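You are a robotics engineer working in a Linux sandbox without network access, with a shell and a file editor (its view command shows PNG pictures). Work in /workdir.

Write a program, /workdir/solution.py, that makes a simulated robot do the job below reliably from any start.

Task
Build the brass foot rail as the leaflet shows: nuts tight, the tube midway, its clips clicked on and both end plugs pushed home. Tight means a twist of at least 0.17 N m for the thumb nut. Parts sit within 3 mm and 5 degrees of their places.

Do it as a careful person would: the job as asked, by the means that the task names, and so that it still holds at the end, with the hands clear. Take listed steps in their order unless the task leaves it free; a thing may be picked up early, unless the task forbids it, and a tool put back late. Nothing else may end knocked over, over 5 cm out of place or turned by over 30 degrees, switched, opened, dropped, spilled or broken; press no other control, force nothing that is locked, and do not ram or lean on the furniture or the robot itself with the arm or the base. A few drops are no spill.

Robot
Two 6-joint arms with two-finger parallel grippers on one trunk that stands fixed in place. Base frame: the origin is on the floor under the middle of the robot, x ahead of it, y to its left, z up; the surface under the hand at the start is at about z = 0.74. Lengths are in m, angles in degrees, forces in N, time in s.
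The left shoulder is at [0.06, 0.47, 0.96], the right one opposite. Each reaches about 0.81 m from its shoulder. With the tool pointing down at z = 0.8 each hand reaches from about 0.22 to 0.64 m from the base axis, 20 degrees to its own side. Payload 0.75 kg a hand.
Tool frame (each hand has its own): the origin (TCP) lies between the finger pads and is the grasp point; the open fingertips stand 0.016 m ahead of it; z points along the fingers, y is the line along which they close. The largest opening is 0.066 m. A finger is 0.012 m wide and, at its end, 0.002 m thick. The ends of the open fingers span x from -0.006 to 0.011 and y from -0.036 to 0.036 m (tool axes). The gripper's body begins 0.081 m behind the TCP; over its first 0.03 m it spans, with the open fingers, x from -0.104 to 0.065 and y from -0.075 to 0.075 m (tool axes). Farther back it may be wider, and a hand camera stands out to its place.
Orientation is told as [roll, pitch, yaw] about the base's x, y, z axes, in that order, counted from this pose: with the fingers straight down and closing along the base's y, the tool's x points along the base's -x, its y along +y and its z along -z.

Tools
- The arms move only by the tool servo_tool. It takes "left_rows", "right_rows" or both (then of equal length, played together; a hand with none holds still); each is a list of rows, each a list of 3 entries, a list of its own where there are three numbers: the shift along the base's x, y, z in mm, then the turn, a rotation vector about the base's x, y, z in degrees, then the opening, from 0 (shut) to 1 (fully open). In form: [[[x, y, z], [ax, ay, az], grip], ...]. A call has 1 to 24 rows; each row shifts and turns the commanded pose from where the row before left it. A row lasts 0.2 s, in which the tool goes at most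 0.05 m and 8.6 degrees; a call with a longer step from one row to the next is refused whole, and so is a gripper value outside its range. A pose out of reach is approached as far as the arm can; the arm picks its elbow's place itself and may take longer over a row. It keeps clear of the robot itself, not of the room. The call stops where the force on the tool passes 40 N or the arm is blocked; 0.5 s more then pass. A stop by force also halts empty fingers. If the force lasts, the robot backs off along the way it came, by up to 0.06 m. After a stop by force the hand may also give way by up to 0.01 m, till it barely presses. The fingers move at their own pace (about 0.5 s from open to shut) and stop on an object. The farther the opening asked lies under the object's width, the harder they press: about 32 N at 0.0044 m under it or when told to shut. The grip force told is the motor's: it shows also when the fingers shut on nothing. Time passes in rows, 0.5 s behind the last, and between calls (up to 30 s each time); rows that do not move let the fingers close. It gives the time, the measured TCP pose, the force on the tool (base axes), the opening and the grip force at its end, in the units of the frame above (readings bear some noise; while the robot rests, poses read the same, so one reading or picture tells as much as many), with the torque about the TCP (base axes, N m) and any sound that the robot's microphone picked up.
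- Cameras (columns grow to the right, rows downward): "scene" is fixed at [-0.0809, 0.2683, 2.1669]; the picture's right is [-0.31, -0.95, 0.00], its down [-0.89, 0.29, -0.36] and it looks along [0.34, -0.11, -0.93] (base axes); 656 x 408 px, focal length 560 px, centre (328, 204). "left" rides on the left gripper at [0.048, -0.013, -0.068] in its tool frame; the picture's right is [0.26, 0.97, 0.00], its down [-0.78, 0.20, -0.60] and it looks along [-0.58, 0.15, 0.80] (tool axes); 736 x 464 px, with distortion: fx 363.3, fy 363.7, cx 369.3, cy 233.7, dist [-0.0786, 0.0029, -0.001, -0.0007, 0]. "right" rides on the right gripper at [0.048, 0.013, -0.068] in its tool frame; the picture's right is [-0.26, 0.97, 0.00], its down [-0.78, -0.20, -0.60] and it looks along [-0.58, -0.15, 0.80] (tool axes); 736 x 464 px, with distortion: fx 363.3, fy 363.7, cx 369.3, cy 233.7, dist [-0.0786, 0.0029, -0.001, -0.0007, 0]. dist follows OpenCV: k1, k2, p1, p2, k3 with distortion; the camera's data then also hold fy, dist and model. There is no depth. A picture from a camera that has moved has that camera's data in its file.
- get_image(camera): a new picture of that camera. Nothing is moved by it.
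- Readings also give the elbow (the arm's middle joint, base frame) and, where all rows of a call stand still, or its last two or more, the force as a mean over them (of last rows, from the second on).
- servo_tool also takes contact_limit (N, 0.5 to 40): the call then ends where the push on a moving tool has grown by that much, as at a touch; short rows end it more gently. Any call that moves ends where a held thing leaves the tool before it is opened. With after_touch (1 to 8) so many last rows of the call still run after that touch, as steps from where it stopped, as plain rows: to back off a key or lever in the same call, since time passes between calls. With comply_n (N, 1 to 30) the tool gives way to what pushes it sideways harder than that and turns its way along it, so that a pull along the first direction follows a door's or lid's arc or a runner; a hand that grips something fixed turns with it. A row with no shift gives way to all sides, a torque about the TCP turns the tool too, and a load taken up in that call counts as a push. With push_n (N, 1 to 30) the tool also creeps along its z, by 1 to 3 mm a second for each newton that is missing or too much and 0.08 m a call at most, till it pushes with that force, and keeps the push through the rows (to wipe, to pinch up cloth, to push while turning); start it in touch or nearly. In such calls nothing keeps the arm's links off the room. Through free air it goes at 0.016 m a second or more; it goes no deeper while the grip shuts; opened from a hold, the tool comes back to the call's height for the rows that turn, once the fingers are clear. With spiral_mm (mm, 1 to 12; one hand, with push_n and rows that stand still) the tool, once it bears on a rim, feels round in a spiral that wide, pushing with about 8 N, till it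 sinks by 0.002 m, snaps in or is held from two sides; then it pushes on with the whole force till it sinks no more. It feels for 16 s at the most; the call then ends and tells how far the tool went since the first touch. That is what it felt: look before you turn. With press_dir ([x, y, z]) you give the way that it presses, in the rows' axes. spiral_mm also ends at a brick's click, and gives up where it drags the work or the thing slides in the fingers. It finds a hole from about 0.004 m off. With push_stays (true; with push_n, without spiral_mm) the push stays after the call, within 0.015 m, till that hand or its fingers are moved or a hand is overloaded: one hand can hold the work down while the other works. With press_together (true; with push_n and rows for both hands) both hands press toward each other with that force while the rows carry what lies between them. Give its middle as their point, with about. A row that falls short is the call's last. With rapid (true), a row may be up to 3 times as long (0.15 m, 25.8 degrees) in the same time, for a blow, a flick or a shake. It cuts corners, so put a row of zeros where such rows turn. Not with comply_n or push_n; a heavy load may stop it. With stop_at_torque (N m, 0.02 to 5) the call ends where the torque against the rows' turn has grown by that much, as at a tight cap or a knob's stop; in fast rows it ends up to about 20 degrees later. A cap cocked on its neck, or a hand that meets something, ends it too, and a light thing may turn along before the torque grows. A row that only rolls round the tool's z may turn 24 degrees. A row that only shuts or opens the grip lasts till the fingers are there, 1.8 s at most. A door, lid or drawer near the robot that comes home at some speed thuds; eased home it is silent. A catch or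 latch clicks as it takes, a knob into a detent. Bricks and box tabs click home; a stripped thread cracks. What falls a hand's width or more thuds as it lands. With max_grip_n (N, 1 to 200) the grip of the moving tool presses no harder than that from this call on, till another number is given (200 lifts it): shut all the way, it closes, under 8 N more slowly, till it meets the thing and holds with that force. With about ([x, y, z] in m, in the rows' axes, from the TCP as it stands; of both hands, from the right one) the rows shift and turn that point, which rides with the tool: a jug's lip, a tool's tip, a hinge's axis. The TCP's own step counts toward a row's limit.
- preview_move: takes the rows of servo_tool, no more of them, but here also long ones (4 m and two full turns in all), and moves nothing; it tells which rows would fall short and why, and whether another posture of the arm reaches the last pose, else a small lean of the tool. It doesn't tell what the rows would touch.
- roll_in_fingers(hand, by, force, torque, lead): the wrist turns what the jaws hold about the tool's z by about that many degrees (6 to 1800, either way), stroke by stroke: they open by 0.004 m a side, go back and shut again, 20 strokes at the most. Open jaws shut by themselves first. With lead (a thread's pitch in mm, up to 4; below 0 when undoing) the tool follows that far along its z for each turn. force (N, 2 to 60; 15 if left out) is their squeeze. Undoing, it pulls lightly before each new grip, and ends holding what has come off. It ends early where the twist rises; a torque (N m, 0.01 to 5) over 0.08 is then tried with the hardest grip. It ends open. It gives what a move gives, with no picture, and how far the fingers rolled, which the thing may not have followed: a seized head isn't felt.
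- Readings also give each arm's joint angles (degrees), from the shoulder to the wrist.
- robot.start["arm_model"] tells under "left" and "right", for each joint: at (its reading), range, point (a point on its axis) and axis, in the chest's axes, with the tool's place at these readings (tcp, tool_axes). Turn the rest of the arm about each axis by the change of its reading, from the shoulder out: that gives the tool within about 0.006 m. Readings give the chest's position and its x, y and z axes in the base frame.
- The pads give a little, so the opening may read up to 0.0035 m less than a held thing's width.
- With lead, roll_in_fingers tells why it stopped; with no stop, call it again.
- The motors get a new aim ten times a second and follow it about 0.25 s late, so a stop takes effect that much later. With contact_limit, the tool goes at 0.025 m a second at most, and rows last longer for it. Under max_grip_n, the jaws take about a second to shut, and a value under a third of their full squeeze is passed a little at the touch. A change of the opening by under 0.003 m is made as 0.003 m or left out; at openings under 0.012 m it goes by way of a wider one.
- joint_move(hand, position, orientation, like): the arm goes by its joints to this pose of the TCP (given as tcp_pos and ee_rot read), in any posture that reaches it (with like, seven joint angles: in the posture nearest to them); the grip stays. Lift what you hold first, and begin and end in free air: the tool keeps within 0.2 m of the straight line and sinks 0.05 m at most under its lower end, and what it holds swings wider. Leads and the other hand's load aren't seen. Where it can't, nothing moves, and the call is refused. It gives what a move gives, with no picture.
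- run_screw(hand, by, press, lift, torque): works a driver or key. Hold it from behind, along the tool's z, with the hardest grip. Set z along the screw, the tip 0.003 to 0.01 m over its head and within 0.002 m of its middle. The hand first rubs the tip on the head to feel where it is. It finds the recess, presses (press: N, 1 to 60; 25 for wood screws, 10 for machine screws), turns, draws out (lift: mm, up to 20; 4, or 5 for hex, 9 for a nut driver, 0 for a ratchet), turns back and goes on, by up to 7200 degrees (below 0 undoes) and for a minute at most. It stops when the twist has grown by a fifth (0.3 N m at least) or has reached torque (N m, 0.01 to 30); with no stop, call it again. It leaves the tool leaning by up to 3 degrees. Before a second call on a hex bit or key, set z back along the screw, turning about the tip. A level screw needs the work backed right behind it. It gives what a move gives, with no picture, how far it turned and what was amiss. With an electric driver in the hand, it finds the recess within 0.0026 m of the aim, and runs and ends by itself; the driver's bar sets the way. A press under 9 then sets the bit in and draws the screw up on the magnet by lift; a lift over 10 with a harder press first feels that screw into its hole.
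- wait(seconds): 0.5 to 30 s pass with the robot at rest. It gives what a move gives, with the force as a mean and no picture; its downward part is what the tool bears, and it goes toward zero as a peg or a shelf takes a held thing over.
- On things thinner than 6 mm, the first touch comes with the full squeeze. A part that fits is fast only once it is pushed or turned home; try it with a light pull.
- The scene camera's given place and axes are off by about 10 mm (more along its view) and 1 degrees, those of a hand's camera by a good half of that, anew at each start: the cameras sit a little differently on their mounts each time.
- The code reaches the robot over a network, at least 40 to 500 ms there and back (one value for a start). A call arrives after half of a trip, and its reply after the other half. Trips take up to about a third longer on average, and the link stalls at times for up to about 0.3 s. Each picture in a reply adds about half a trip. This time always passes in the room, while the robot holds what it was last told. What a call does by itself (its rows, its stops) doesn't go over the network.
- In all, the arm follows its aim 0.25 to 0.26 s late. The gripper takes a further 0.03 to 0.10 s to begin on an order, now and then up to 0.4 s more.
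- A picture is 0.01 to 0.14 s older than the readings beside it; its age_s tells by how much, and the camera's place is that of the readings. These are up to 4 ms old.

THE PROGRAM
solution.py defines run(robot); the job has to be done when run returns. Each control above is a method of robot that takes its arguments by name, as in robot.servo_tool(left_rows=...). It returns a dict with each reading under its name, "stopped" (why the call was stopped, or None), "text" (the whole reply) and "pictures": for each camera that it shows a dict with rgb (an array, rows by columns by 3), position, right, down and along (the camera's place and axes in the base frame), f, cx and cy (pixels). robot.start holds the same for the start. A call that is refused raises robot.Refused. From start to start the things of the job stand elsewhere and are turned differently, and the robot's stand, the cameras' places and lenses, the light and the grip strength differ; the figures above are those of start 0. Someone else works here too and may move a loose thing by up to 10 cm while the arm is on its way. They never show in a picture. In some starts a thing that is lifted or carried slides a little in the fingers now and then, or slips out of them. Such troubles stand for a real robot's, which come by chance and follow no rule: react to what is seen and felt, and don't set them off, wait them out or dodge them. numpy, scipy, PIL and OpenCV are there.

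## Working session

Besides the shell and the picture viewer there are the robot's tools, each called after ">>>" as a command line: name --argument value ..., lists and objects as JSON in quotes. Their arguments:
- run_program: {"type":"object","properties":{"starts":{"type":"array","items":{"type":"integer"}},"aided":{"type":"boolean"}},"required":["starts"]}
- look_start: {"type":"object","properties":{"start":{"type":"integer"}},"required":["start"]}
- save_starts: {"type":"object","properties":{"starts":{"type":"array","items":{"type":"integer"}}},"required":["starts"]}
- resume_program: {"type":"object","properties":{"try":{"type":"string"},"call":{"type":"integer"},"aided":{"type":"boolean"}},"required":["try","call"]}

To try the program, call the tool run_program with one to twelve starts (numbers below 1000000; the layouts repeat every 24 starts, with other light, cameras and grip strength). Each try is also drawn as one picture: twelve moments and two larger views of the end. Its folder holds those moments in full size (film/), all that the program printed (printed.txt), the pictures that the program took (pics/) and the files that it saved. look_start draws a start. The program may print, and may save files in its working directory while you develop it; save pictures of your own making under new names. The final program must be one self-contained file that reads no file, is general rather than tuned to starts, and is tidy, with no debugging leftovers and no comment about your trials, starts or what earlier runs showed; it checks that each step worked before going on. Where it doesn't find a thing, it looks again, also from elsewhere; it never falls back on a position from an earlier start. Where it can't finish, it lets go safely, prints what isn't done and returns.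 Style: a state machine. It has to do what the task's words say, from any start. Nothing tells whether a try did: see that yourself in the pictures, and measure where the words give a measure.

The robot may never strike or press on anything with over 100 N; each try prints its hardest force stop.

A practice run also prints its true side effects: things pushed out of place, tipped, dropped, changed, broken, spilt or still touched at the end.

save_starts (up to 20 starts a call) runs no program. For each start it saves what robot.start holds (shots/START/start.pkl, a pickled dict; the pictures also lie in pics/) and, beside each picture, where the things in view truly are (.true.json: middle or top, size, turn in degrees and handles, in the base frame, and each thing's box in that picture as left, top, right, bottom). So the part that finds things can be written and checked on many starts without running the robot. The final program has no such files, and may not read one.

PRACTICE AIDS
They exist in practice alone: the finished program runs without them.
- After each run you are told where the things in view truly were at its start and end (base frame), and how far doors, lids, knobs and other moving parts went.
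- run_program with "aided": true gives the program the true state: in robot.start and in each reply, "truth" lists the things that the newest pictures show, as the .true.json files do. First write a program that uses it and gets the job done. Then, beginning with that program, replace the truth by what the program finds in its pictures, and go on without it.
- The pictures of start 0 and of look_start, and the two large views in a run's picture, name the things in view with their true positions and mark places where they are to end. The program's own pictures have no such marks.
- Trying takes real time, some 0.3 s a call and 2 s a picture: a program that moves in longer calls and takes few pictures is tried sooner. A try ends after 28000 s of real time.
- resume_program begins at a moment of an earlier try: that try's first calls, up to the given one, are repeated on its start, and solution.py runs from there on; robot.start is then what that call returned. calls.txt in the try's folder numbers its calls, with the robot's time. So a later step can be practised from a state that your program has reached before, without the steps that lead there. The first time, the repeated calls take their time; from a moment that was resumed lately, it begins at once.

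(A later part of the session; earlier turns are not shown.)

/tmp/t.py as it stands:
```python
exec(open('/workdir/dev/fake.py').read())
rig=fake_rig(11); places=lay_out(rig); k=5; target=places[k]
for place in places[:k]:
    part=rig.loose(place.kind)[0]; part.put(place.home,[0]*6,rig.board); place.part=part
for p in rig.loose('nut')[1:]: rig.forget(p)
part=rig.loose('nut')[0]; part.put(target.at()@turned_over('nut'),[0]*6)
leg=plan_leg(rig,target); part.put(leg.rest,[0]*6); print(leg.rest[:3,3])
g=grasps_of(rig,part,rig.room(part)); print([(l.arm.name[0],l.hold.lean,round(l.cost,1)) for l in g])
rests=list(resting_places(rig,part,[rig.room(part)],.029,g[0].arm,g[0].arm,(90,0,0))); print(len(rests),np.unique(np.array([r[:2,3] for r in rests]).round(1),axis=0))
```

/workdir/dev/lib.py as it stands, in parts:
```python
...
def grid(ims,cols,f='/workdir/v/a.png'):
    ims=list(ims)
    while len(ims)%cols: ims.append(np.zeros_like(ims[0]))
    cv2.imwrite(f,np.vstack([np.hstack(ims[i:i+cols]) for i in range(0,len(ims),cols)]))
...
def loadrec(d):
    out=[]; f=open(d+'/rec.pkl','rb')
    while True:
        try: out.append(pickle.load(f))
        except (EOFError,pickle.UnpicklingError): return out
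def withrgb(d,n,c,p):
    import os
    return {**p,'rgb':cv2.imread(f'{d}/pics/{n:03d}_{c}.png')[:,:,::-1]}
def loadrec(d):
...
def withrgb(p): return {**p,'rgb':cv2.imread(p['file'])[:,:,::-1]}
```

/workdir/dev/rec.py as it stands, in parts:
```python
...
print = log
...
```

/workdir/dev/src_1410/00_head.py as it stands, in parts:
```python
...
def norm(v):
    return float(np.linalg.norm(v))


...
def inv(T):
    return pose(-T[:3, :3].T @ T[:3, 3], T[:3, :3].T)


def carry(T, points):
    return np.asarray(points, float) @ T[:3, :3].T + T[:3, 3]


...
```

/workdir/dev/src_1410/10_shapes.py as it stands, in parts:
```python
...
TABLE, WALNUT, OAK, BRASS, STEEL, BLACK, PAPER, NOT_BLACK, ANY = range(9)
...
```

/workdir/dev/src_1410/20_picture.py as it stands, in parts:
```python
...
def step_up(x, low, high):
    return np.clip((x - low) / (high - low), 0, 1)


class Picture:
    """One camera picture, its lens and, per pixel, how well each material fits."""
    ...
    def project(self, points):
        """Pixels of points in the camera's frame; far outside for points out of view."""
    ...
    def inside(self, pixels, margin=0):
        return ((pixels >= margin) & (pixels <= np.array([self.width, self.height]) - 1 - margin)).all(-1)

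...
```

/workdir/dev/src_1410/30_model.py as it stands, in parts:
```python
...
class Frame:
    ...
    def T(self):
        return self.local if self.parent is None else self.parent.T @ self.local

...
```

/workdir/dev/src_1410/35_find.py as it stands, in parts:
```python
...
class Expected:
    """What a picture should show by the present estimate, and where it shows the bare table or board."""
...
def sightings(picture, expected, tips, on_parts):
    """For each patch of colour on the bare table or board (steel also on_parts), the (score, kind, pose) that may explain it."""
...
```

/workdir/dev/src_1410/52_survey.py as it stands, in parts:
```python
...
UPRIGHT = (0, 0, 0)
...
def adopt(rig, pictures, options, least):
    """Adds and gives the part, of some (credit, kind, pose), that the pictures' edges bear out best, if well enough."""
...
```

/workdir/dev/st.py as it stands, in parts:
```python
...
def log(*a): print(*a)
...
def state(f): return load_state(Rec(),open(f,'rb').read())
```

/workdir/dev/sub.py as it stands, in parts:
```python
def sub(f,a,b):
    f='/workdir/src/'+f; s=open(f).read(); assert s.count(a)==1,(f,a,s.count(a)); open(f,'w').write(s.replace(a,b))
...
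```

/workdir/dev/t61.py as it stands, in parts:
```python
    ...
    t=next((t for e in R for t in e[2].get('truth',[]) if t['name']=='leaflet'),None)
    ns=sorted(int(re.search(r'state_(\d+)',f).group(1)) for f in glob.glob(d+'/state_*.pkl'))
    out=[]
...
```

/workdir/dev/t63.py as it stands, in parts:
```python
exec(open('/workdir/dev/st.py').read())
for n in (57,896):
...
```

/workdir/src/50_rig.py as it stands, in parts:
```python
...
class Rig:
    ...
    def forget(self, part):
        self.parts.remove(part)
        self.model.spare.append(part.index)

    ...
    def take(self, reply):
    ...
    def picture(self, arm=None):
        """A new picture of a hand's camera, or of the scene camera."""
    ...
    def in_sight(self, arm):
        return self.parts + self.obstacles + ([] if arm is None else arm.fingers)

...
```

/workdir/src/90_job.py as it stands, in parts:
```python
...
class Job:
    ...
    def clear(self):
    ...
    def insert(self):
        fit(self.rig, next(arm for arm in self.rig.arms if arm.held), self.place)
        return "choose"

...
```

```bash
cd /workdir && python3 - <<'E'
import pickle
f=open('runs/042_start1041/rec.pkl','rb')
seen={}
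i=0
while True:
    try: n,a,r=pickle.load(f)
    except EOFError: break
    for t in r.get('truth',[]) or []:
        if t['name']=='thumb nut': seen.setdefault(tuple(t['centre']),[]).append((i,a.get('camera')))
    i+=1
for k,v in seen.items(): print(k,[x for x in v if x[1]])
E
cat dev/pic.py; ls runs/042_start1041/ runs/042_start1041/pics | head -30; grep -n "search\|new\|END\|PARTS" runs/042_start1027/log.txt | cut -c1-200
```

```text
(0.229, 0.016, 0.746) [(4, 'left'), (5, 'right'), (6, 'scene'), (8, 'left'), (9, 'scene'), (11, 'left'), (12, 'right'), (14, 'left'), (15, 'right'), (17, 'left'), (18, 'right'), (20, 'left'), (21, 'right'), (24, 'left'), (25, 'right'), (27, 'left'), (28, 'right'), (30, 'left'), (31, 'right'), (33, 'left'), (34, 'right'), (36, 'left'), (37, 'right'), (39, 'left'), (40, 'right'), (42, 'left'), (43, 'right'), (45, 'left'), (47, 'left'), (49, 'left'), (51, 'right'), (53, 'right'), (55, 'right'), (57, 'left'), (58, 'right'), (60, 'left'), (61, 'right'), (63, 'left'), (64, 'right'), (66, 'left'), (67, 'right'), (69, 'left'), (70, 'right'), (72, 'left'), (74, 'left'), (76, 'left'), (78, 'right'), (80, 'right'), (82, 'right')]
(0.333, -0.052, 0.746) [(4, 'left'), (5, 'right'), (6, 'scene'), (8, 'left'), (9, 'scene'), (11, 'left'), (12, 'right'), (14, 'left'), (15, 'right'), (17, 'left'), (18, 'right'), (20, 'left'), (21, 'right'), (24, 'left'), (25, 'right'), (27, 'left'), (28, 'right'), (30, 'left'), (31, 'right'), (33, 'left'), (34, 'right'), (36, 'left'), (37, 'right'), (39, 'left'), (40, 'right'), (42, 'left'), (43, 'right'), (45, 'left'), (47, 'left'), (49, 'left'), (51, 'right'), (53, 'right'), (55, 'right'), (57, 'left'), (58, 'right'), (60, 'left'), (61, 'right'), (63, 'left'), (64, 'right'), (66, 'left'), (67, 'right'), (69, 'left'),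 (70, 'right'), (72, 'left'), (74, 'left'), (76, 'left'), (78, 'right'), (80, 'right'), (82, 'right')]
(0.386, -0.043, 0.746) [(4, 'left'), (5, 'right'), (6, 'scene'), (8, 'left'), (9, 'scene'), (11, 'left'), (12, 'right'), (14, 'left'), (15, 'right'), (17, 'left'), (18, 'right'), (20, 'left'), (21, 'right'), (24, 'left'), (25, 'right'), (27, 'left'), (28, 'right'), (30, 'left'), (31, 'right'), (33, 'left'), (34, 'right'), (36, 'left'), (37, 'right'), (39, 'left'), (40, 'right'), (42, 'left'), (43, 'right'), (45, 'left'), (47, 'left'), (49, 'left'), (51, 'right'), (53, 'right'), (55, 'right'), (57, 'left'), (58, 'right'), (60, 'left'), (61, 'right'), (63, 'left'), (64, 'right'), (66, 'left'), (67, 'right'), (69, 'left'), (70, 'right'), (72, 'left'), (74, 'left'), (76, 'left'), (78, 'right'), (80, 'right'), (82, 'right')]
(0.527, -0.344, 0.746) [(4, 'left'), (5, 'right'), (6, 'scene'), (8, 'left'), (9, 'scene'), (11, 'left'), (12, 'right'), (14, 'left'), (15, 'right'), (17, 'left'), (18, 'right'), (20, 'left'), (21, 'right'), (24, 'left'), (25, 'right'), (27, 'left'), (28, 'right'), (30, 'left'), (34, 'right'), (36, 'left'), (37, 'right'), (39, 'left'), (40, 'right'), (42, 'left'), (43, 'right'), (45, 'left'), (47, 'left'), (49, 'left'), (51, 'right'), (53, 'right'), (55, 'right'), (58, 'right'), (60, 'left'), (64, 'right'), (66, 'left'), (67, 'right'), (69, 'left'), (70, 'right'), (72, 'left'), (74, 'left'), (76, 'left')]
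# pic.py rundir call [call...]: pictures taken at or just before those calls
exec(open('/workdir/dev/lib.py').read())
d=sys.argv[1]; R=[e for e in loadrec(d) if e[0]!='note']; ims=[]; sc=float([a for a in sys.argv if a[0]=='x'][0][1:]) if any(a[0]=='x' for a in sys.argv) else .7
import re
m=re.search(r'call (\d+)',open(d+'/log.txt').read()); off=int(m.group(1))
for c in [int(a) for a in sys.argv[2:] if a[0]!='x']:
    k=max(i for i,e in enumerate(R) if i+off<=c and e[0]=='get_image'); cam,p=list(R[k][2]['pictures'].items())[0]
    im=cv2.resize(cv2.rotate(cv2.imread(p['file']),cv2.ROTATE_180),(int(736*sc),int(464*sc)),interpolation=cv2.INTER_AREA); cv2.putText(im,f'{k+off} {cam}',(5,15),0,.5,(0,0,255)); ims.append(im)
grid(ims,min(len(ims),int(1600/736/sc)))
runs/042_start1041/:
calls.txt
film
film.png
log.txt
pics
printed.txt
rec.pkl
solution.py
state_0.pkl
state_28.pkl
state_82.pkl

runs/042_start1041/pics:
000_left.json
000_left.png
000_right.json
000_right.png
000_scene.json
000_scene.png
004_left.json
004_left.png
005_right.json
005_right.png
006_scene.json
006_scene.png
008_left.json
008_left.png
009_scene.json
009_scene.png
12:  new block 1 0.81 [631.1  304.04 749.06] [-0. -0.  1.] [([0.623, 0.303, 0.749], -104.0, 0, [0.74, 0.759])]
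13:  new nut 1 0.82 [536.25 138.04 746.02] [-0. -0.  1.] [([0.531, 0.136, 0.746], -153.0, 0, [0.74, 0.752])]
14:  new clip 1 0.7 [540.37 203.24 757.15] [-0.  0.  1.] [([0.534, 0.202, 0.757], -52.0, 0, [0.74, 0.774])]
15:  new nut 1 0.82 [538.7   75.97 746.02] [-0. -0.  1.] [([0.534, 0.075, 0.746], -150.0, 0, [0.74, 0.752])]
16:  new plug 1 0.7 [ 587.97 -440.69  762.49] [-0.  0.  1.] [([0.589, -0.441, 0.762], -164.0, 0, [0.74, 0.785])]
17:  new plug 1 0.78 [ 757.58 -224.65  762.49] [-0.  0.  1.] [([0.755, -0.224, 0.762], 75.0, 0, [0.74, 0.785])]
18:  new nut 1 0.79 [ 664.27 -278.62  746.02] [-0. -0.  1.] [([0.663, -0.279, 0.746], -46.0, 0, [0.74, 0.752])]
20:  new bracket 1 0.71 [ 530.46 -368.18  766.  ] [-0.  0.  1.] [([0.529, -0.367, 0.766], -7.0, 0, [0.74, 0.792])]
21:  new nut 1 0.56 [382.56 131.51 746.02] [0. 0. 1.] [([0.378, 0.131, 0.746], 5.0, 0, [0.74, 0.752])]
22:  new nut 1 0.79 [ 664.75 -280.01  746.02] [-0. -0.  1.] [([0.663, -0.279, 0.746], -46.0, 0, [0.74, 0.752])]
23:  new plug 1 0.4 [ 409.72 -375.07  762.5 ] [-0. -0.  1.] []
24:  new clip 1 0.68 [506.76 399.02 757.15] [-0.  0.  1.] [([0.501, 0.399, 0.757], 41.0, 0, [0.74, 0.774])]
25:  new bracket 1 0.73 [ 416.26 -427.65  766.  ] [-0.  0.  1.] [([0.414, -0.427, 0.766], 90.0, 0, [0.74, 0.792])]
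27:search ['block']
28:search ['block']
29:search ['block']
30:search ['block']
31:  new block 1 0.76 [395.53 367.76 749.05] [-0.  0.  1.] [([0.39, 0.366, 0.749], -95.0, 0, [0.74, 0.759])]
32:END board [614.3  -30.92 740.31] 89.7422051010762
33:END tube [434.   -30.05 751.25] 89.72865128555817
34:END leaflet [855.36  50.28 738.77] 101.73213449021887
35:PARTS [('block', np.True_), ('block', np.True_), ('bracket', np.True_), ('bracket', np.True_), ('clip', np.True_), ('clip', np.True_), ('nut', np.True_), ('nut', np.True_), ('nut', np.True_), ('nut
```

```bash
cd /workdir && python3 dev/pic.py runs/042_start1041 20 21 39 40 45 51 72 78 x.53; ls -d runs/*_start9 runs/*_start33 runs/*_start105 2>/dev/null; for d in runs/0[23]*_start9; do echo $d; grep -n "new nut 1\|search" $d/log.txt | head -8 | cut -c1-150; done
```

```text
runs/007_start9
runs/008_start9
runs/009_start9
runs/010_start9
runs/011_start9
runs/012_start9
runs/013_start9
runs/014_start9
runs/015_start9
runs/016_start9
runs/017_start9
runs/018_start9
runs/019_start9
runs/020_start9
runs/021_start9
runs/022_start9
runs/023_start9
runs/024_start9
runs/025_start9
runs/026_start9
runs/027_start9
runs/029_start9
runs/030_start9
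runs/031_start9
runs/032_start9
runs/033_start9
runs/035_start9
runs/036_start9
runs/020_start9
runs/021_start9
runs/022_start9
runs/023_start9
runs/024_start9
runs/025_start9
runs/026_start9
runs/027_start9
runs/029_start9
26:search ['nut']
27:search ['nut']
28:search ['nut']
29:search ['nut']
30:search ['nut']
32:search ['nut']
33:search ['nut']
35:search ['nut']
runs/030_start9
26:search ['nut']
27:search ['nut']
28:search ['nut']
29:search ['nut']
30:search ['nut']
32:search ['nut']
runs/031_start9
runs/032_start9
runs/033_start9
26:search ['nut']
27:search ['nut']
28:search ['nut']
29:search ['nut']
30:search ['nut']
32:search ['nut']
198:search ['nut']
209:search ['nut']
runs/035_start9
51:search ['nut']
52:search ['nut']
53:search ['nut']
54:search ['nut']
72:search ['block']
110:search ['block']
153:search ['bracket']
192:search ['bracket']
runs/036_start9
7:  new nut 1 0.74 [331.05 -58.   746.02] [-0. -0.  1.] [([0.333, -0.052, 0.746], 180.0, 0, [0.74, 0.752]), ([0.386, -0.043, 0.746], -55.0, 0, [0.74, 
9:  new nut 1 0.73 [384.76 -50.83 746.02] [-0.  0.  1.] [([0.333, -0.052, 0.746], 180.0, 0, [0.74, 0.752]), ([0.386, -0.043, 0.746], -55.0, 0, [0.74, 
12:  new nut 1 0.77 [ 522.25 -353.71  746.02] [-0.  0.  1.] [([0.527, -0.344, 0.746], -105.0, 0, [0.74, 0.752])]
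15:  new nut 1 0.49 [229.07  10.3  746.02] [-0.  0.  1.] [([0.229, 0.016, 0.746], -89.0, 0, [0.74, 0.752])]
143:search ['nut']
144:  new nut 1 0.6 [ 407.14 -121.05  770.04] [-0.01  0.    1.  ] [([0.409, -0.114, 0.768], -144.0, 0, [0.762, 0.774])]
195:search ['nut']
196:search ['nut']
```

View /workdir/v/a.png

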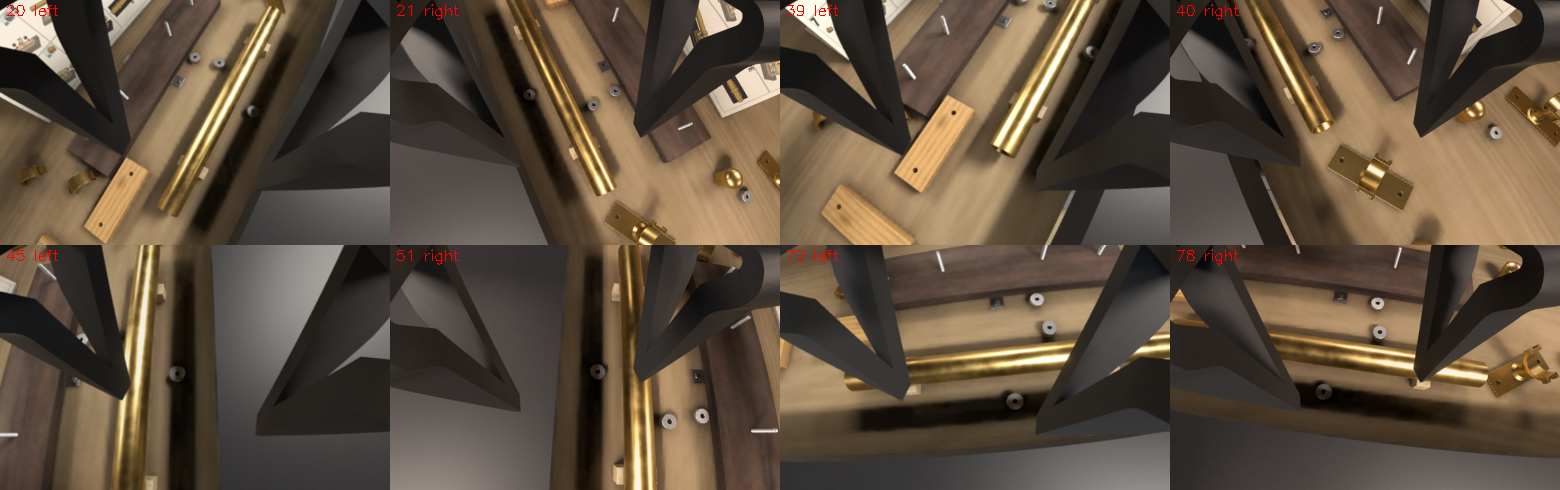

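```bash
cd /workdir && cat src/20_picture.py; cat dev/lib.py dev/st.py; cat dev/t65.py | head -40
```

```text
# ---------------------------------------------------------------- pictures

def step_up(x, low, high):
    return np.clip((x - low) / (high - low), 0, 1)


class Picture:
    """One camera picture, its lens and, per pixel, how well each material fits."""

    def __init__(self, data, camera):
        self.camera = camera
        self.rgb = data["rgb"].astype(np.float32)
        self.height, self.width = self.rgb.shape[:2]
        self.focal = np.array([data["f"], data.get("fy", data["f"])], float)
        self.centre = np.array([data["cx"], data["cy"]], float) - 0.5
        self.dist = np.asarray(data.get("dist", np.zeros(5)), float)
        self.material, self.shadow, self.edges = None, None, {}

    def project(self, points):
        """Pixels of points in the camera's frame; far outside for points out of view."""
        z = np.maximum(points[:, 2], 1e-4)
        x, y = points[:, 0] / z, points[:, 1] / z
        k1, k2, p1, p2, k3 = self.dist
        r2 = np.minimum(x * x + y * y, 2.5)
        gain = 1 + r2 * (k1 + r2 * (k2 + r2 * k3))
        return np.c_[x * gain + 2 * p1 * x * y + p2 * (r2 + 2 * x * x),
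                     y * gain + 2 * p2 * x * y + p1 * (r2 + 2 * y * y)] * self.focal + self.centre

    def rays(self, pixels):
        flat = (np.asarray(pixels, float).reshape(-1, 1, 2) - self.centre) / self.focal
        flat = cv2.undistortPoints(flat, np.eye(3), self.dist)[:, 0]
        return unit(np.c_[flat, np.ones(len(flat))])

    def grid(self, cell):
        columns, rows = (np.arange(size // cell) * cell + (cell - 1) / 2 for size in (self.width, self.height))
        return np.stack(np.meshgrid(columns, rows), -1).reshape(-1, 2)

    def inside(self, pixels, margin=0):
        return ((pixels >= margin) & (pixels <= np.array([self.width, self.height]) - 1 - margin)).all(-1)

    def sort_colours(self, on_table):
        """Tells the materials by their hue against that of the table, seen at these pixels."""
        smooth = cv2.GaussianBlur(self.rgb, (0, 0), 0.9)
        level = np.log(smooth + 6)
        light, red, yellow = level.mean(2), level[..., 0] - level[..., 1], level[..., 1] - level[..., 2]
        u, v = on_table.astype(int).T
        seen = np.c_[light[v, u], red[v, u], yellow[v, u]]
        wood = (seen[:, 0] > 4.0) & (seen[:, 2] > 0.09) & (seen[:, 2] < 0.45)
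        usual = np.array([4.7, 0.15, 0.24])
        if wood.sum() > 20:
            usual = np.median(seen[wood], 0)
            usual = np.median(seen[wood & (np.abs(seen[:, 2] - usual[2]) <= 0.07)].tolist() + [usual], 0)
        light, red, yellow = (level - np.float32(base) for level, base in zip((light, red, yellow), usual))
        glare = step_up(smooth[..., 0], 225, 245) * step_up(-red, 0.0, 0.05)
        self.shadow = shadow = step_up(-light, 0.7, 1.2)
        table = np.maximum(step_up(-np.hypot(red, yellow), -0.13, -0.07), 0.7 * shadow)
        walnut = np.maximum(step_up(-yellow, 0.06, 0.13) * step_up(-light, -0.1, 0.2) * step_up(red, -0.1, -0.04),
                            0.7 * shadow)
        oak = step_up(yellow + red, 0.08, 0.16) * step_up(-yellow, -0.5, -0.35) * step_up(red, 0.0, 0.05) * (1 - 0.7 * shadow)
        brass = np.maximum(step_up(yellow, 0.07, 0.16) * (1 - 0.3 * shadow), glare)
        steel = step_up(-red, 0.03, 0.07) * step_up(-yellow, 0.09, 0.16) * step_up(light, -1.1, -0.7)
        black = step_up(-light, 0.2, 0.6) * step_up(-yellow, 0.03, 0.12)
        paper = step_up(light, 0.08, 0.22) * step_up(-yellow, 0.08, 0.15)
        self.material = np.stack([(255 * m).astype(np.uint8)
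                                  for m in (table, walnut, oak, brass, steel, black, paper, 1 - black, np.ones_like(light))])

    def share(self, layer, pixels, maps=None):
        """How well each pixel fits the material given for it, or its value in a layer of other maps."""
        u = np.clip(pixels[..., 0] + 0.5, 0, self.width - 1).astype(int)
        v = np.clip(pixels[..., 1] + 0.5, 0, self.height - 1).astype(int)
        return (self.material if maps is None else maps)[layer, v, u] * np.float32(1 / 255)

    def edge_maps(self, pace):
        """For eight directions across an edge, how clear an edge lies within half a pace of each pixel."""
        size = 2 * int(pace / 2) + 1
        if not self.edges:
            smooth = cv2.GaussianBlur(self.rgb, (0, 0), 0.8)
            slopes = [cv2.Sobel(smooth, -1, *axis, scale=0.25) for axis in ((1, 0), (0, 1))]
            mix = np.float32([[1 / 3, 1, 0.58], [1 / 3, -1, 0.58], [1 / 3, 0, -1.15]])
            u, v = (slope @ mix for slope in slopes)
            uu, uv, vv = ((a * b) @ np.ones(3, np.float32) for a, b in ((u, u), (u, v), (v, v)))
            strength = np.sqrt(np.hypot(uu - vv, 2 * uv))
            clear = np.tanh(np.maximum(strength - 2.5, 0) / (6 + 0.08 * (smooth @ mix[:, 0])))
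            clear *= step_up(strength / (cv2.dilate(strength, np.ones((5, 5), np.uint8)) + 1e-3), 0.4, 0.8)
            direction = np.arctan2(2 * uv, uu - vv)
            self.edges[1] = np.array([(255 * clear * step_up(np.cos(direction - np.float32(k * np.pi / 4)), 0.3, 0.85)).astype(np.uint8)
                                      for k in range(8)])
        if size not in self.edges:
            self.edges[size] = np.array([cv2.dilate(m, np.ones((size, size), np.uint8)) for m in self.edges[1]])
        return self.edges[size]

    def edges_across(self, outline, reach):
        """The best few colour edges along each outline normal: offsets and their merits."""
        offsets = np.arange(-reach - 1.5, reach + 1.6, 0.5)
        normal = outline.normal[:, None]
        line = outline.pixels[:, None] + offsets[None, :, None] * normal
        along = normal[..., ::-1] * [1, -1]
        colour = sum(cv2.remap(self.rgb, (line + k * along).astype(np.float32), None, cv2.INTER_LINEAR,
                               borderMode=cv2.BORDER_REPLICATE) for k in (-1.5, -0.5, 0.5, 1.5)) / 4
        change = colour[:, 4:] - colour[:, :-4]
        grey = change.mean(2)
        strength = np.sqrt(grey ** 2 + 2 * ((change - grey[..., None]) ** 2).sum(2))
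        before, middle, after = strength[:, :-2], strength[:, 1:-1], strength[:, 2:]
        line, level = line[:, 3:-3], colour[:, 3:-3].mean(2)
        merit = np.tanh(np.maximum(middle - 2.5, 0) / (6 + 0.08 * level))
        merit *= (middle >= before) & (middle > after) & self.inside(line, 2)
        merit *= 0.25 + 0.75 * self.share(outline.inner[:, None], line - 2.2 * normal)
        merit *= 0.25 + 0.75 * self.share(outline.outer[:, None], line + 2.2 * normal)
        exact = offsets[3:-3] + 0.25 * (after - before) / np.maximum(2 * middle - before - after, 1e-6)
        best = np.argsort(-merit, 1)[:, :6]
        return np.take_along_axis(exact, best, 1), np.take_along_axis(merit, best, 1)

import glob,pickle,sys,time
for _f in sorted(glob.glob('/workdir/src/*.py')): exec(compile(open(_f).read(),_f,'exec'))
np.set_printoptions(suppress=True,linewidth=200,precision=2)
def campose(d): return pose(d['position'],Rotation.from_matrix(np.c_[d['right'],d['down'],d['along']]).as_matrix())
def draw(pic,outlines,sc=2,crop=None,rot=True):
    im=cv2.resize(pic.rgb[:,:,::-1].astype(np.uint8),None,fx=sc,fy=sc,interpolation=cv2.INTER_CUBIC)
    P=[]
    for o in outlines:
        if o.picture is not pic: continue
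        px=o.now(); P.append(px)
        tr=getattr(o,'trust',o.weight)/o.weight
        for p,t in zip(px,tr):
            c=(0,255,0) if t>.5 else (0,0,255)
            cv2.circle(im,tuple(np.round(((p+.5)*sc-.5)*16).astype(int)),int(16*(.6 if sc<3 else 1)),c,-1,cv2.LINE_AA,4)
    if crop and P:
        P=np.vstack(P); c=((P.min(0)+P.max(0))/2*sc).astype(int)
        x=int(np.clip(c[0]-crop[0]//2,0,im.shape[1]-crop[0])); y=int(np.clip(c[1]-crop[1]//2,0,im.shape[0]-crop[1]))
        im=im[y:y+crop[1],x:x+crop[0]]
    return cv2.rotate(im,cv2.ROTATE_180) if rot else im
def grid(ims,cols,f='/workdir/v/a.png'):
    ims=list(ims)
    while len(ims)%cols: ims.append(np.zeros_like(ims[0]))
    cv2.imwrite(f,np.vstack([np.hstack(ims[i:i+cols]) for i in range(0,len(ims),cols)]))
def colours(pic):
    g=np.stack(np.meshgrid(np.arange(4,pic.width,12),np.arange(4,pic.height,12)),-1).reshape(-1,2)
    T=pic.camera.T; d,s,_=cast([],T[:3,3],pic.rays(g)@T[:3,:3].T); pic.sort_colours(g[s==TABLE])
KIND={'oak block':'block','rail bracket':'bracket','brass tube':'tube','end plug':'plug','thumb nut':'nut','saddle clip':'clip'}
def truepose(t):
    k=KIND[t['name']]
    return flat_pose(t['centre'][0],t['centre'][1],t['foot_top_z'][0],t['yaw']*DEG+(np.pi/2 if k=='tube' else 0))

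def toolpose(r,h): return pose(r[h+'_tcp_pos'],Rotation.from_euler('xyz',r[h+'_ee_rot'],degrees=True).as_matrix()@TOOL_DOWN)
def loadrec(d):
    out=[]; f=open(d+'/rec.pkl','rb')
    while True:
        try: out.append(pickle.load(f))
        except (EOFError,pickle.UnpicklingError): return out
def withrgb(d,n,c,p):
    import os
    return {**p,'rgb':cv2.imread(f'{d}/pics/{n:03d}_{c}.png')[:,:,::-1]}
def loadrec(d):
    import os
    out=[]; f=open(d+'/rec.pkl','rb'); files={c:sorted(glob.glob(f'{d}/pics/*_{c}.png'),key=lambda s:int(os.path.basename(s).split('_')[0])) for c in ('left','right','scene')}; k={c:0 for c in files}
    while True:
        try: e=pickle.load(f)
        except (EOFError,pickle.UnpicklingError): return out
        for c,p in e[2].get('pictures',{}).items():
            p['file']=files[c][k[c]] if k[c]<len(files[c]) else None; k[c]+=1
        out.append(e)
def withrgb(p): return {**p,'rgb':cv2.imread(p['file'])[:,:,::-1]}
exec(open('/workdir/dev/lib.py').read())
exec(open('/workdir/dev/aided.py').read())
def log(*a): print(*a)
class Rec:
    truth=None
    class Refused(Exception): pass
def state(f): return load_state(Rec(),open(f,'rb').read())
exec(open('/workdir/dev/lib.py').read())
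import json
U=np.repeat([MM,DEG],3); V='-v' in sys.argv; truth_near=lambda *a:''
L=[]
def log(*a):
    L.append(a)
    if V: print(*a)
class S:
    def __init__(s,st): s.start=st
    def get_image(s,camera): return {'pictures':{camera:s.start['pictures'][camera]}}
LEAF={}
for d in glob.glob('runs/03[4-7]_start*')+glob.glob('runs/028_start*'):
    k=int(d.split('start')[1])%24
    if k not in LEAF:
        t=next((t for e in loadrec(d) for t in e[2].get('truth',[]) if t['name']=='leaflet'),None)
        if t: LEAF[k]=t
TUBE={k:[t for c in ('scene','left','right') for t in (lambda j:j if isinstance(j,list) else j.get('things',j))(json.load(open(f'shots/{k}/pics/000_{c}.true.json'))) if t['name']=='brass tube'][0] for k in range(24)}
def replay(d):
    R=[e for e in loadrec(d) if e[0]!='note']; rb=S(R[0][2]); rig=Rig(rb)
    for n,a,r in R[1:]:
        if n=='get_image' and a['camera']=='scene':
            p=withrgb(r['pictures']['scene']); rb.get_image=lambda camera:{'pictures':{'scene':p}}; return rig
        if n!='get_image' and 'refused' not in r: rig.take(r)
cam=[a[1:] for a in sys.argv if a in('-left','-right')]
for s in [a for a in sys.argv[1:] if a[0]!='-']:
    t0=time.time(); rig=replay(s); L.clear(); k=int(s.split('start')[1])%24
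    find_big(rig,getattr(rig,cam[0]) if cam else None)
    tb=np.array(TUBE[k].get('centre',TUBE[k].get('middle'))[:2]); T={'board':(tb+[.18,0],90),'tube':(tb,90),'leaflet':(np.array(LEAF[k]['centre'][:2]),LEAF[k]['yaw']+180)}
    out=''; bad=False
    for kind in T:
        b=[b for b in rig.parts+rig.obstacles if b.kind==kind]; sc=[a[2] for a in L if a[1]==kind]+[float([a[1] for a in L if 'sweep' in a[0]][list(T).index(kind)])]
        if not b: out+=f' {kind} NONE {np.array(sc)}'; bad=True; continue
        e=(b[0].p[:2]-T[kind][0])*1e3; dy=yaw_of(b[0].T)/DEG-T[kind][1]; w=norm(e)>45 or abs(dy)>5; bad|=w
        out+=f' {kind} {norm(e):.0f} {dy:.0f} {"WRONG" if w else ""} {np.array(sc)}'
    if bad or V or '-a' in sys.argv: print(s,out,round(time.time()-t0,1),flush=True)
```

```bash
cd /workdir && cat > dev/t66.py <<'E'
exec(open('/workdir/dev/lib.py').read())
d=sys.argv[1]; P=np.array(eval(sys.argv[2])); R=[e for e in loadrec(d) if e[0]!='note']
exec(open('/workdir/dev/st.py').read())
job,_=state(sorted(glob.glob(d+'/state_*.pkl'),key=lambda s:int(s.split('_')[-1][:-4]))[1]); rig=job.rig
ims=[]
for i,(n,a,r) in enumerate(R[:int(sys.argv[3])]):
    if i==0: continue
    if n!='get_image':
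        if 'refused' not in r: rig.take(r)
        continue
    if a['camera']=='scene': continue
    arm=getattr(rig,a['camera']); p=withrgb(r['pictures'][a['camera']])
    rig.robot=type('S',(),{'get_image':staticmethod(lambda camera:{'pictures':{camera:p}}),'truth':None})
    pic=rig.picture(arm); px=pic.project(carry(inv(pic.camera.T),[P]))[0]
    if not pic.inside(px,30): continue
    ex=Expected(pic,rig.in_sight(arm)); u,v=px.astype(int)
    if ex.clear[v,u]<.5: continue
    sl=np.s_[v-30:v+30,u-30:u+30]
    sm=cv2.GaussianBlur(pic.rgb,(0,0),.9); lv=np.log(sm+6)
    row=[np.clip(pic.rgb[sl][:,:,::-1]*2,0,255).astype(np.uint8)]+[cv2.cvtColor(m[sl].astype(np.uint8),cv2.COLOR_GRAY2BGR) for m in (pic.material[STEEL],pic.shadow*255,ex.bare*255)]
    im=cv2.resize(np.vstack(row),None,fx=2,fy=2); cv2.putText(im,str(i),(2,12),0,.5,(0,0,255)); ims.append(im)
    o=[(round(s,2),k) for op in sightings(pic,ex,[('nut',UPRIGHT)],False) for s,k,T in op if norm(T[:2,3]-P[:2])<.03]
    print(i,o,pic.rgb[v-4:v+5,u-4:u+5].reshape(-1,3).mean(0))
grid(ims,min(len(ims),13))
E
OMP_NUM_THREADS=1 python3 dev/t66.py runs/042_start1041 "[.2245,.012,.752]" 90
```

```text
20 [(0.58, 'nut')] [34.63 28.93 22.17]
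21 [(0.46, 'nut')] [36.28 29.86 24.02]
45 [(0.5, 'nut')] [25.26 20.48 14.44]
51 [(0.46, 'nut')] [21.62 16.31 12.31]
72 [(0.47, 'nut')] [27.27 20.19 11.44]
78 [(0.45, 'nut')] [18.56 13.95 10.15]
```

View /workdir/v/a.png

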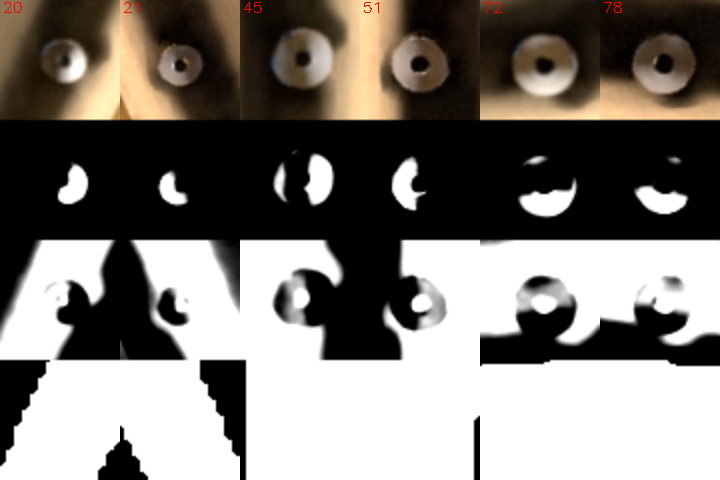

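```bash
cd /workdir && cat >> dev/t66.py <<'E'
E
python3 - <<'E'
s=open('/workdir/dev/t66.py').read()
s=s.replace("    print(i,o,","    import copy\n    r2=None\n    out=[]\n    for sc,k,T in [x for op in sightings(pic,ex,[('nut',UPRIGHT)],False) for x in op if norm(x[2][:2,3]-P[:2])<.03]:\n        x0,P0=rig.model.x.copy(),rig.model.P.copy(); log=lambda *a:None; part=adopt(rig,[pic],[(0,k,T)],0.1); out.append(part and round(part.merit+.4,2))\n        if part: rig.forget(part)\n    print(i,o,out,")
open('/workdir/dev/t66.py','w').write(s)
E
OMP_NUM_THREADS=1 python3 dev/t66.py runs/042_start1041 "[.2245,.012,.752]" 90
cp src/20_picture.py /tmp/20.py
python3 - <<'E'
import sys; sys.path.insert(0,'/workdir/dev')
from sub import *
sub('20_picture.py','''        steel = step_up(-red, 0.03, 0.07) * step_up(-yellow, 0.09, 0.16) * step_up(light, -1.1, -0.7)
''','''        stands_out = step_up(cv2.morphologyEx(light, cv2.MORPH_TOPHAT, np.ones((45, 45), np.uint8)), 0.35, 0.6)
        steel = step_up(-red, 0.03, 0.07) * step_up(-yellow, 0.09, 0.16) * step_up(light + 0.7 * stands_out, -1.1, -0.7)
''')
E
OMP_NUM_THREADS=1 python3 dev/t66.py runs/042_start1041 "[.2245,.012,.752]" 90
```

```text
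20 [(0.58, 'nut')] [0.34] [34.63 28.93 22.17]
21 [(0.46, 'nut')] [0.44] [36.28 29.86 24.02]
45 [(0.5, 'nut')] [0.4] [25.26 20.48 14.44]
51 [(0.46, 'nut')] [0.41] [26.19 19.53 14.21]
72 [(0.47, 'nut')] [0.46] [30.09 22.52 13.12]
78 [(0.45, 'nut')] [0.43] [21.31 16.06 11.42]
20 [(0.6, 'nut')] [0.43] [34.63 28.93 22.17]
21 [(0.51, 'nut')] [0.46] [36.28 29.86 24.02]
45 [(0.54, 'nut')] [0.43] [25.26 20.48 14.44]
51 [(0.48, 'nut')] [0.43] [26.19 19.53 14.21]
72 [(0.48, 'nut')] [0.45] [30.09 22.52 13.12]
78 [(0.49, 'nut')] [0.45] [21.31 16.06 11.42]
```

View /workdir/v/a.png

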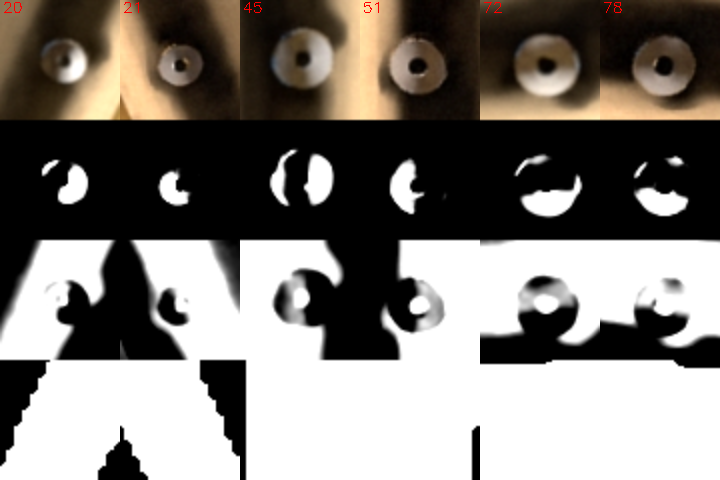

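```bash
cd /workdir && cp /tmp/20.py src/20_picture.py && python3 - <<'E'
s=open('/workdir/dev/t66.py').read()
s=s.replace("    import copy\n","""    if i in (45,72,78):
        light,red,yellow=lv.mean(2),lv[...,0]-lv[...,1],lv[...,1]-lv[...,2]
        tb=(pic.material[TABLE]>250)&(light>4.3); us=[np.median(m[tb]) for m in (light,red,yellow)]; print('usual',np.array(us))
        for m,b in zip((light,red,yellow),us): print(((m[v-24:v+25:3,u+8] if i>50 else m[v+8,u-24:u+25:3])-b))
""")
open('/tmp/t.py','w').write(s)
E
OMP_NUM_THREADS=1 python3 /tmp/t.py runs/042_start1041 "[.2245,.012,.752]" 90
```

```text
20 [(0.58, 'nut')] [0.34] [34.63 28.93 22.17]
21 [(0.46, 'nut')] [0.44] [36.28 29.86 24.02]
usual [4.67 0.17 0.27]
[-1.84 -1.91 -2.09 -2.35 -1.37 -0.8  -0.96 -1.04 -1.06 -0.7  -0.31 -0.15 -0.2  -0.34 -0.23 -0.16 -0.07]
[ 0.04  0.06  0.05  0.06 -0.11 -0.09 -0.01  0.05  0.03 -0.05 -0.09 -0.11 -0.09 -0.02 -0.   -0.01 -0.01]
[ 0.12  0.05  0.06  0.04 -0.21 -0.17 -0.02  0.13  0.15 -0.07 -0.19 -0.21 -0.18 -0.05 -0.02 -0.01 -0.01]
45 [(0.5, 'nut')] [0.4] [25.26 20.48 14.44]
51 [(0.46, 'nut')] [0.41] [26.19 19.53 14.21]
usual [4.77 0.17 0.28]
[-1.84 -1.99 -2.32 -2.52 -1.2  -0.95 -1.04 -1.03 -1.24 -1.15 -0.41 -0.13 -0.01 -0.02 -0.72 -0.63 -0.31]
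[ 0.06  0.03  0.06  0.14  0.    0.04  0.06  0.06  0.05  0.01 -0.09 -0.11 -0.12 -0.11 -0.04 -0.   -0.01]
[ 0.02  0.    0.   -0.08 -0.11 -0.02  0.11  0.15  0.13 -0.04 -0.19 -0.21 -0.22 -0.21 -0.08 -0.03 -0.04]
72 [(0.47, 'nut')] [0.46] [30.09 22.52 13.12]
usual [4.8  0.21 0.3 ]
[-2.03 -2.29 -2.49 -2.74 -1.63 -0.91 -1.09 -1.26 -1.38 -1.35 -1.08 -0.72 -0.47 -0.56 -2.14 -1.5  -0.78]
[ 0.01  0.01 -0.03 -0.02 -0.06 -0.06 -0.02  0.02  0.03  0.02 -0.04 -0.09 -0.11 -0.1   0.1   0.02  0.01]
[ 0.05  0.04 -0.07 -0.2  -0.19 -0.18 -0.12 -0.03 -0.01 -0.06 -0.12 -0.19 -0.22 -0.17  0.08  0.03  0.  ]
78 [(0.45, 'nut')] [0.43] [21.31 16.06 11.42]
```

```bash
cd /workdir && python3 - <<'E'
import sys; sys.path.insert(0,'/workdir/dev')
from sub import *
sub('20_picture.py','''        steel = step_up(-red, 0.03, 0.07) * step_up(-yellow, 0.09, 0.16) * step_up(light, -1.1, -0.7)
''','''        steel = step_up(-red, 0.03, 0.07) * step_up(-yellow, 0.09, 0.16) * step_up(light, -1.1, -0.7)
        ground = cv2.morphologyEx(light, cv2.MORPH_OPEN, np.ones((45, 45), np.uint8))
        gleam = step_up(-ground, 1.3, 1.7) * step_up(light - ground, 0.5, 0.8) * step_up(-light, 0.5, 0.8)
        steel = np.maximum(steel, gleam * cv2.dilate(steel, np.ones((25, 25), np.uint8)))
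''')
E
OMP_NUM_THREADS=1 python3 dev/t66.py runs/042_start1041 "[.2245,.012,.752]" 90; ls dev/*.py | tr '\n' ' '
```

```text
20 [(0.69, 'nut')] [0.53] [34.63 28.93 22.17]
21 [(0.64, 'nut')] [0.67] [36.28 29.86 24.02]
45 [(0.8, 'nut')] [0.57] [25.26 20.48 14.44]
51 [(0.79, 'nut')] [0.71] [22.77 16.83 12.07]
72 [(0.8, 'nut')] [0.69] [27.27 20.19 11.44]
78 [(0.74, 'nut')] [0.69] [21.31 16.06 11.42]
```

View /workdir/v/a.png

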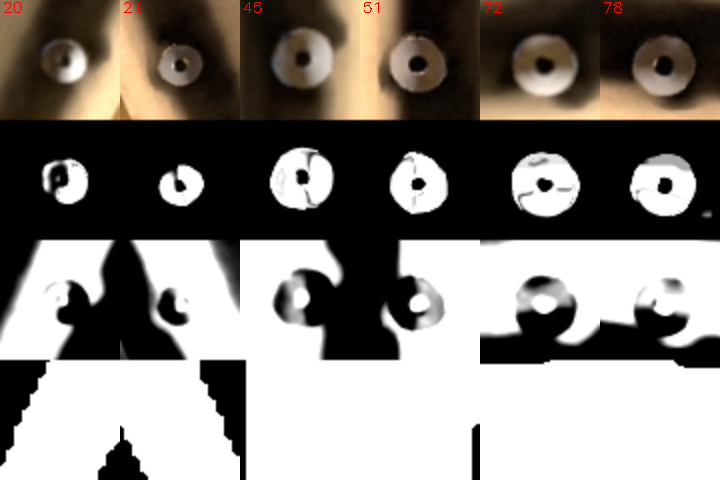

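```bash
cd /workdir && cat > dev/t67.py <<'E'
exec(open('/workdir/dev/lib.py').read())
import random
new=Picture.sort_colours
src=open('/tmp/20.py').read(); g=dict(globals()); exec(src,g); old=g['Picture'].sort_colours
random.seed(1); res=[]
files=glob.glob('runs/037_*/pics/*_[lr]*.png'); random.shuffle(files)
for f in files[:260]:
    p=Picture({'rgb':cv2.imread(f)[:,:,::-1],'f':360,'cx':368,'cy':232},None); gr=p.grid(12)
    old(p,gr); a=p.material[STEEL].copy(); t=time.time(); new(p,gr); t=time.time()-t; b=p.material[STEEL]
    d=(b.astype(int)-a)>128; res.append((d.sum(),f,d))
res.sort(key=lambda r:-r[0]); print([r[0] for r in res[::13]],t)
ims=[]
for n,f,d in res[:3]+res[10:130:20]:
    im=cv2.imread(f); im[d]=(255,0,255); ims.append(cv2.resize(cv2.rotate(im,cv2.ROTATE_180),None,fx=.7,fy=.7,interpolation=cv2.INTER_AREA))
grid(ims,3)
E
OMP_NUM_THREADS=1 python3 dev/t67.py
```

```text
[np.int64(2705), np.int64(522), np.int64(249), np.int64(171), np.int64(120), np.int64(82), np.int64(64), np.int64(53), np.int64(39), np.int64(34), np.int64(24), np.int64(15), np.int64(8), np.int64(5), np.int64(1), np.int64(0), np.int64(0), np.int64(0), np.int64(0), np.int64(0)] 0.0194246768951416
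```

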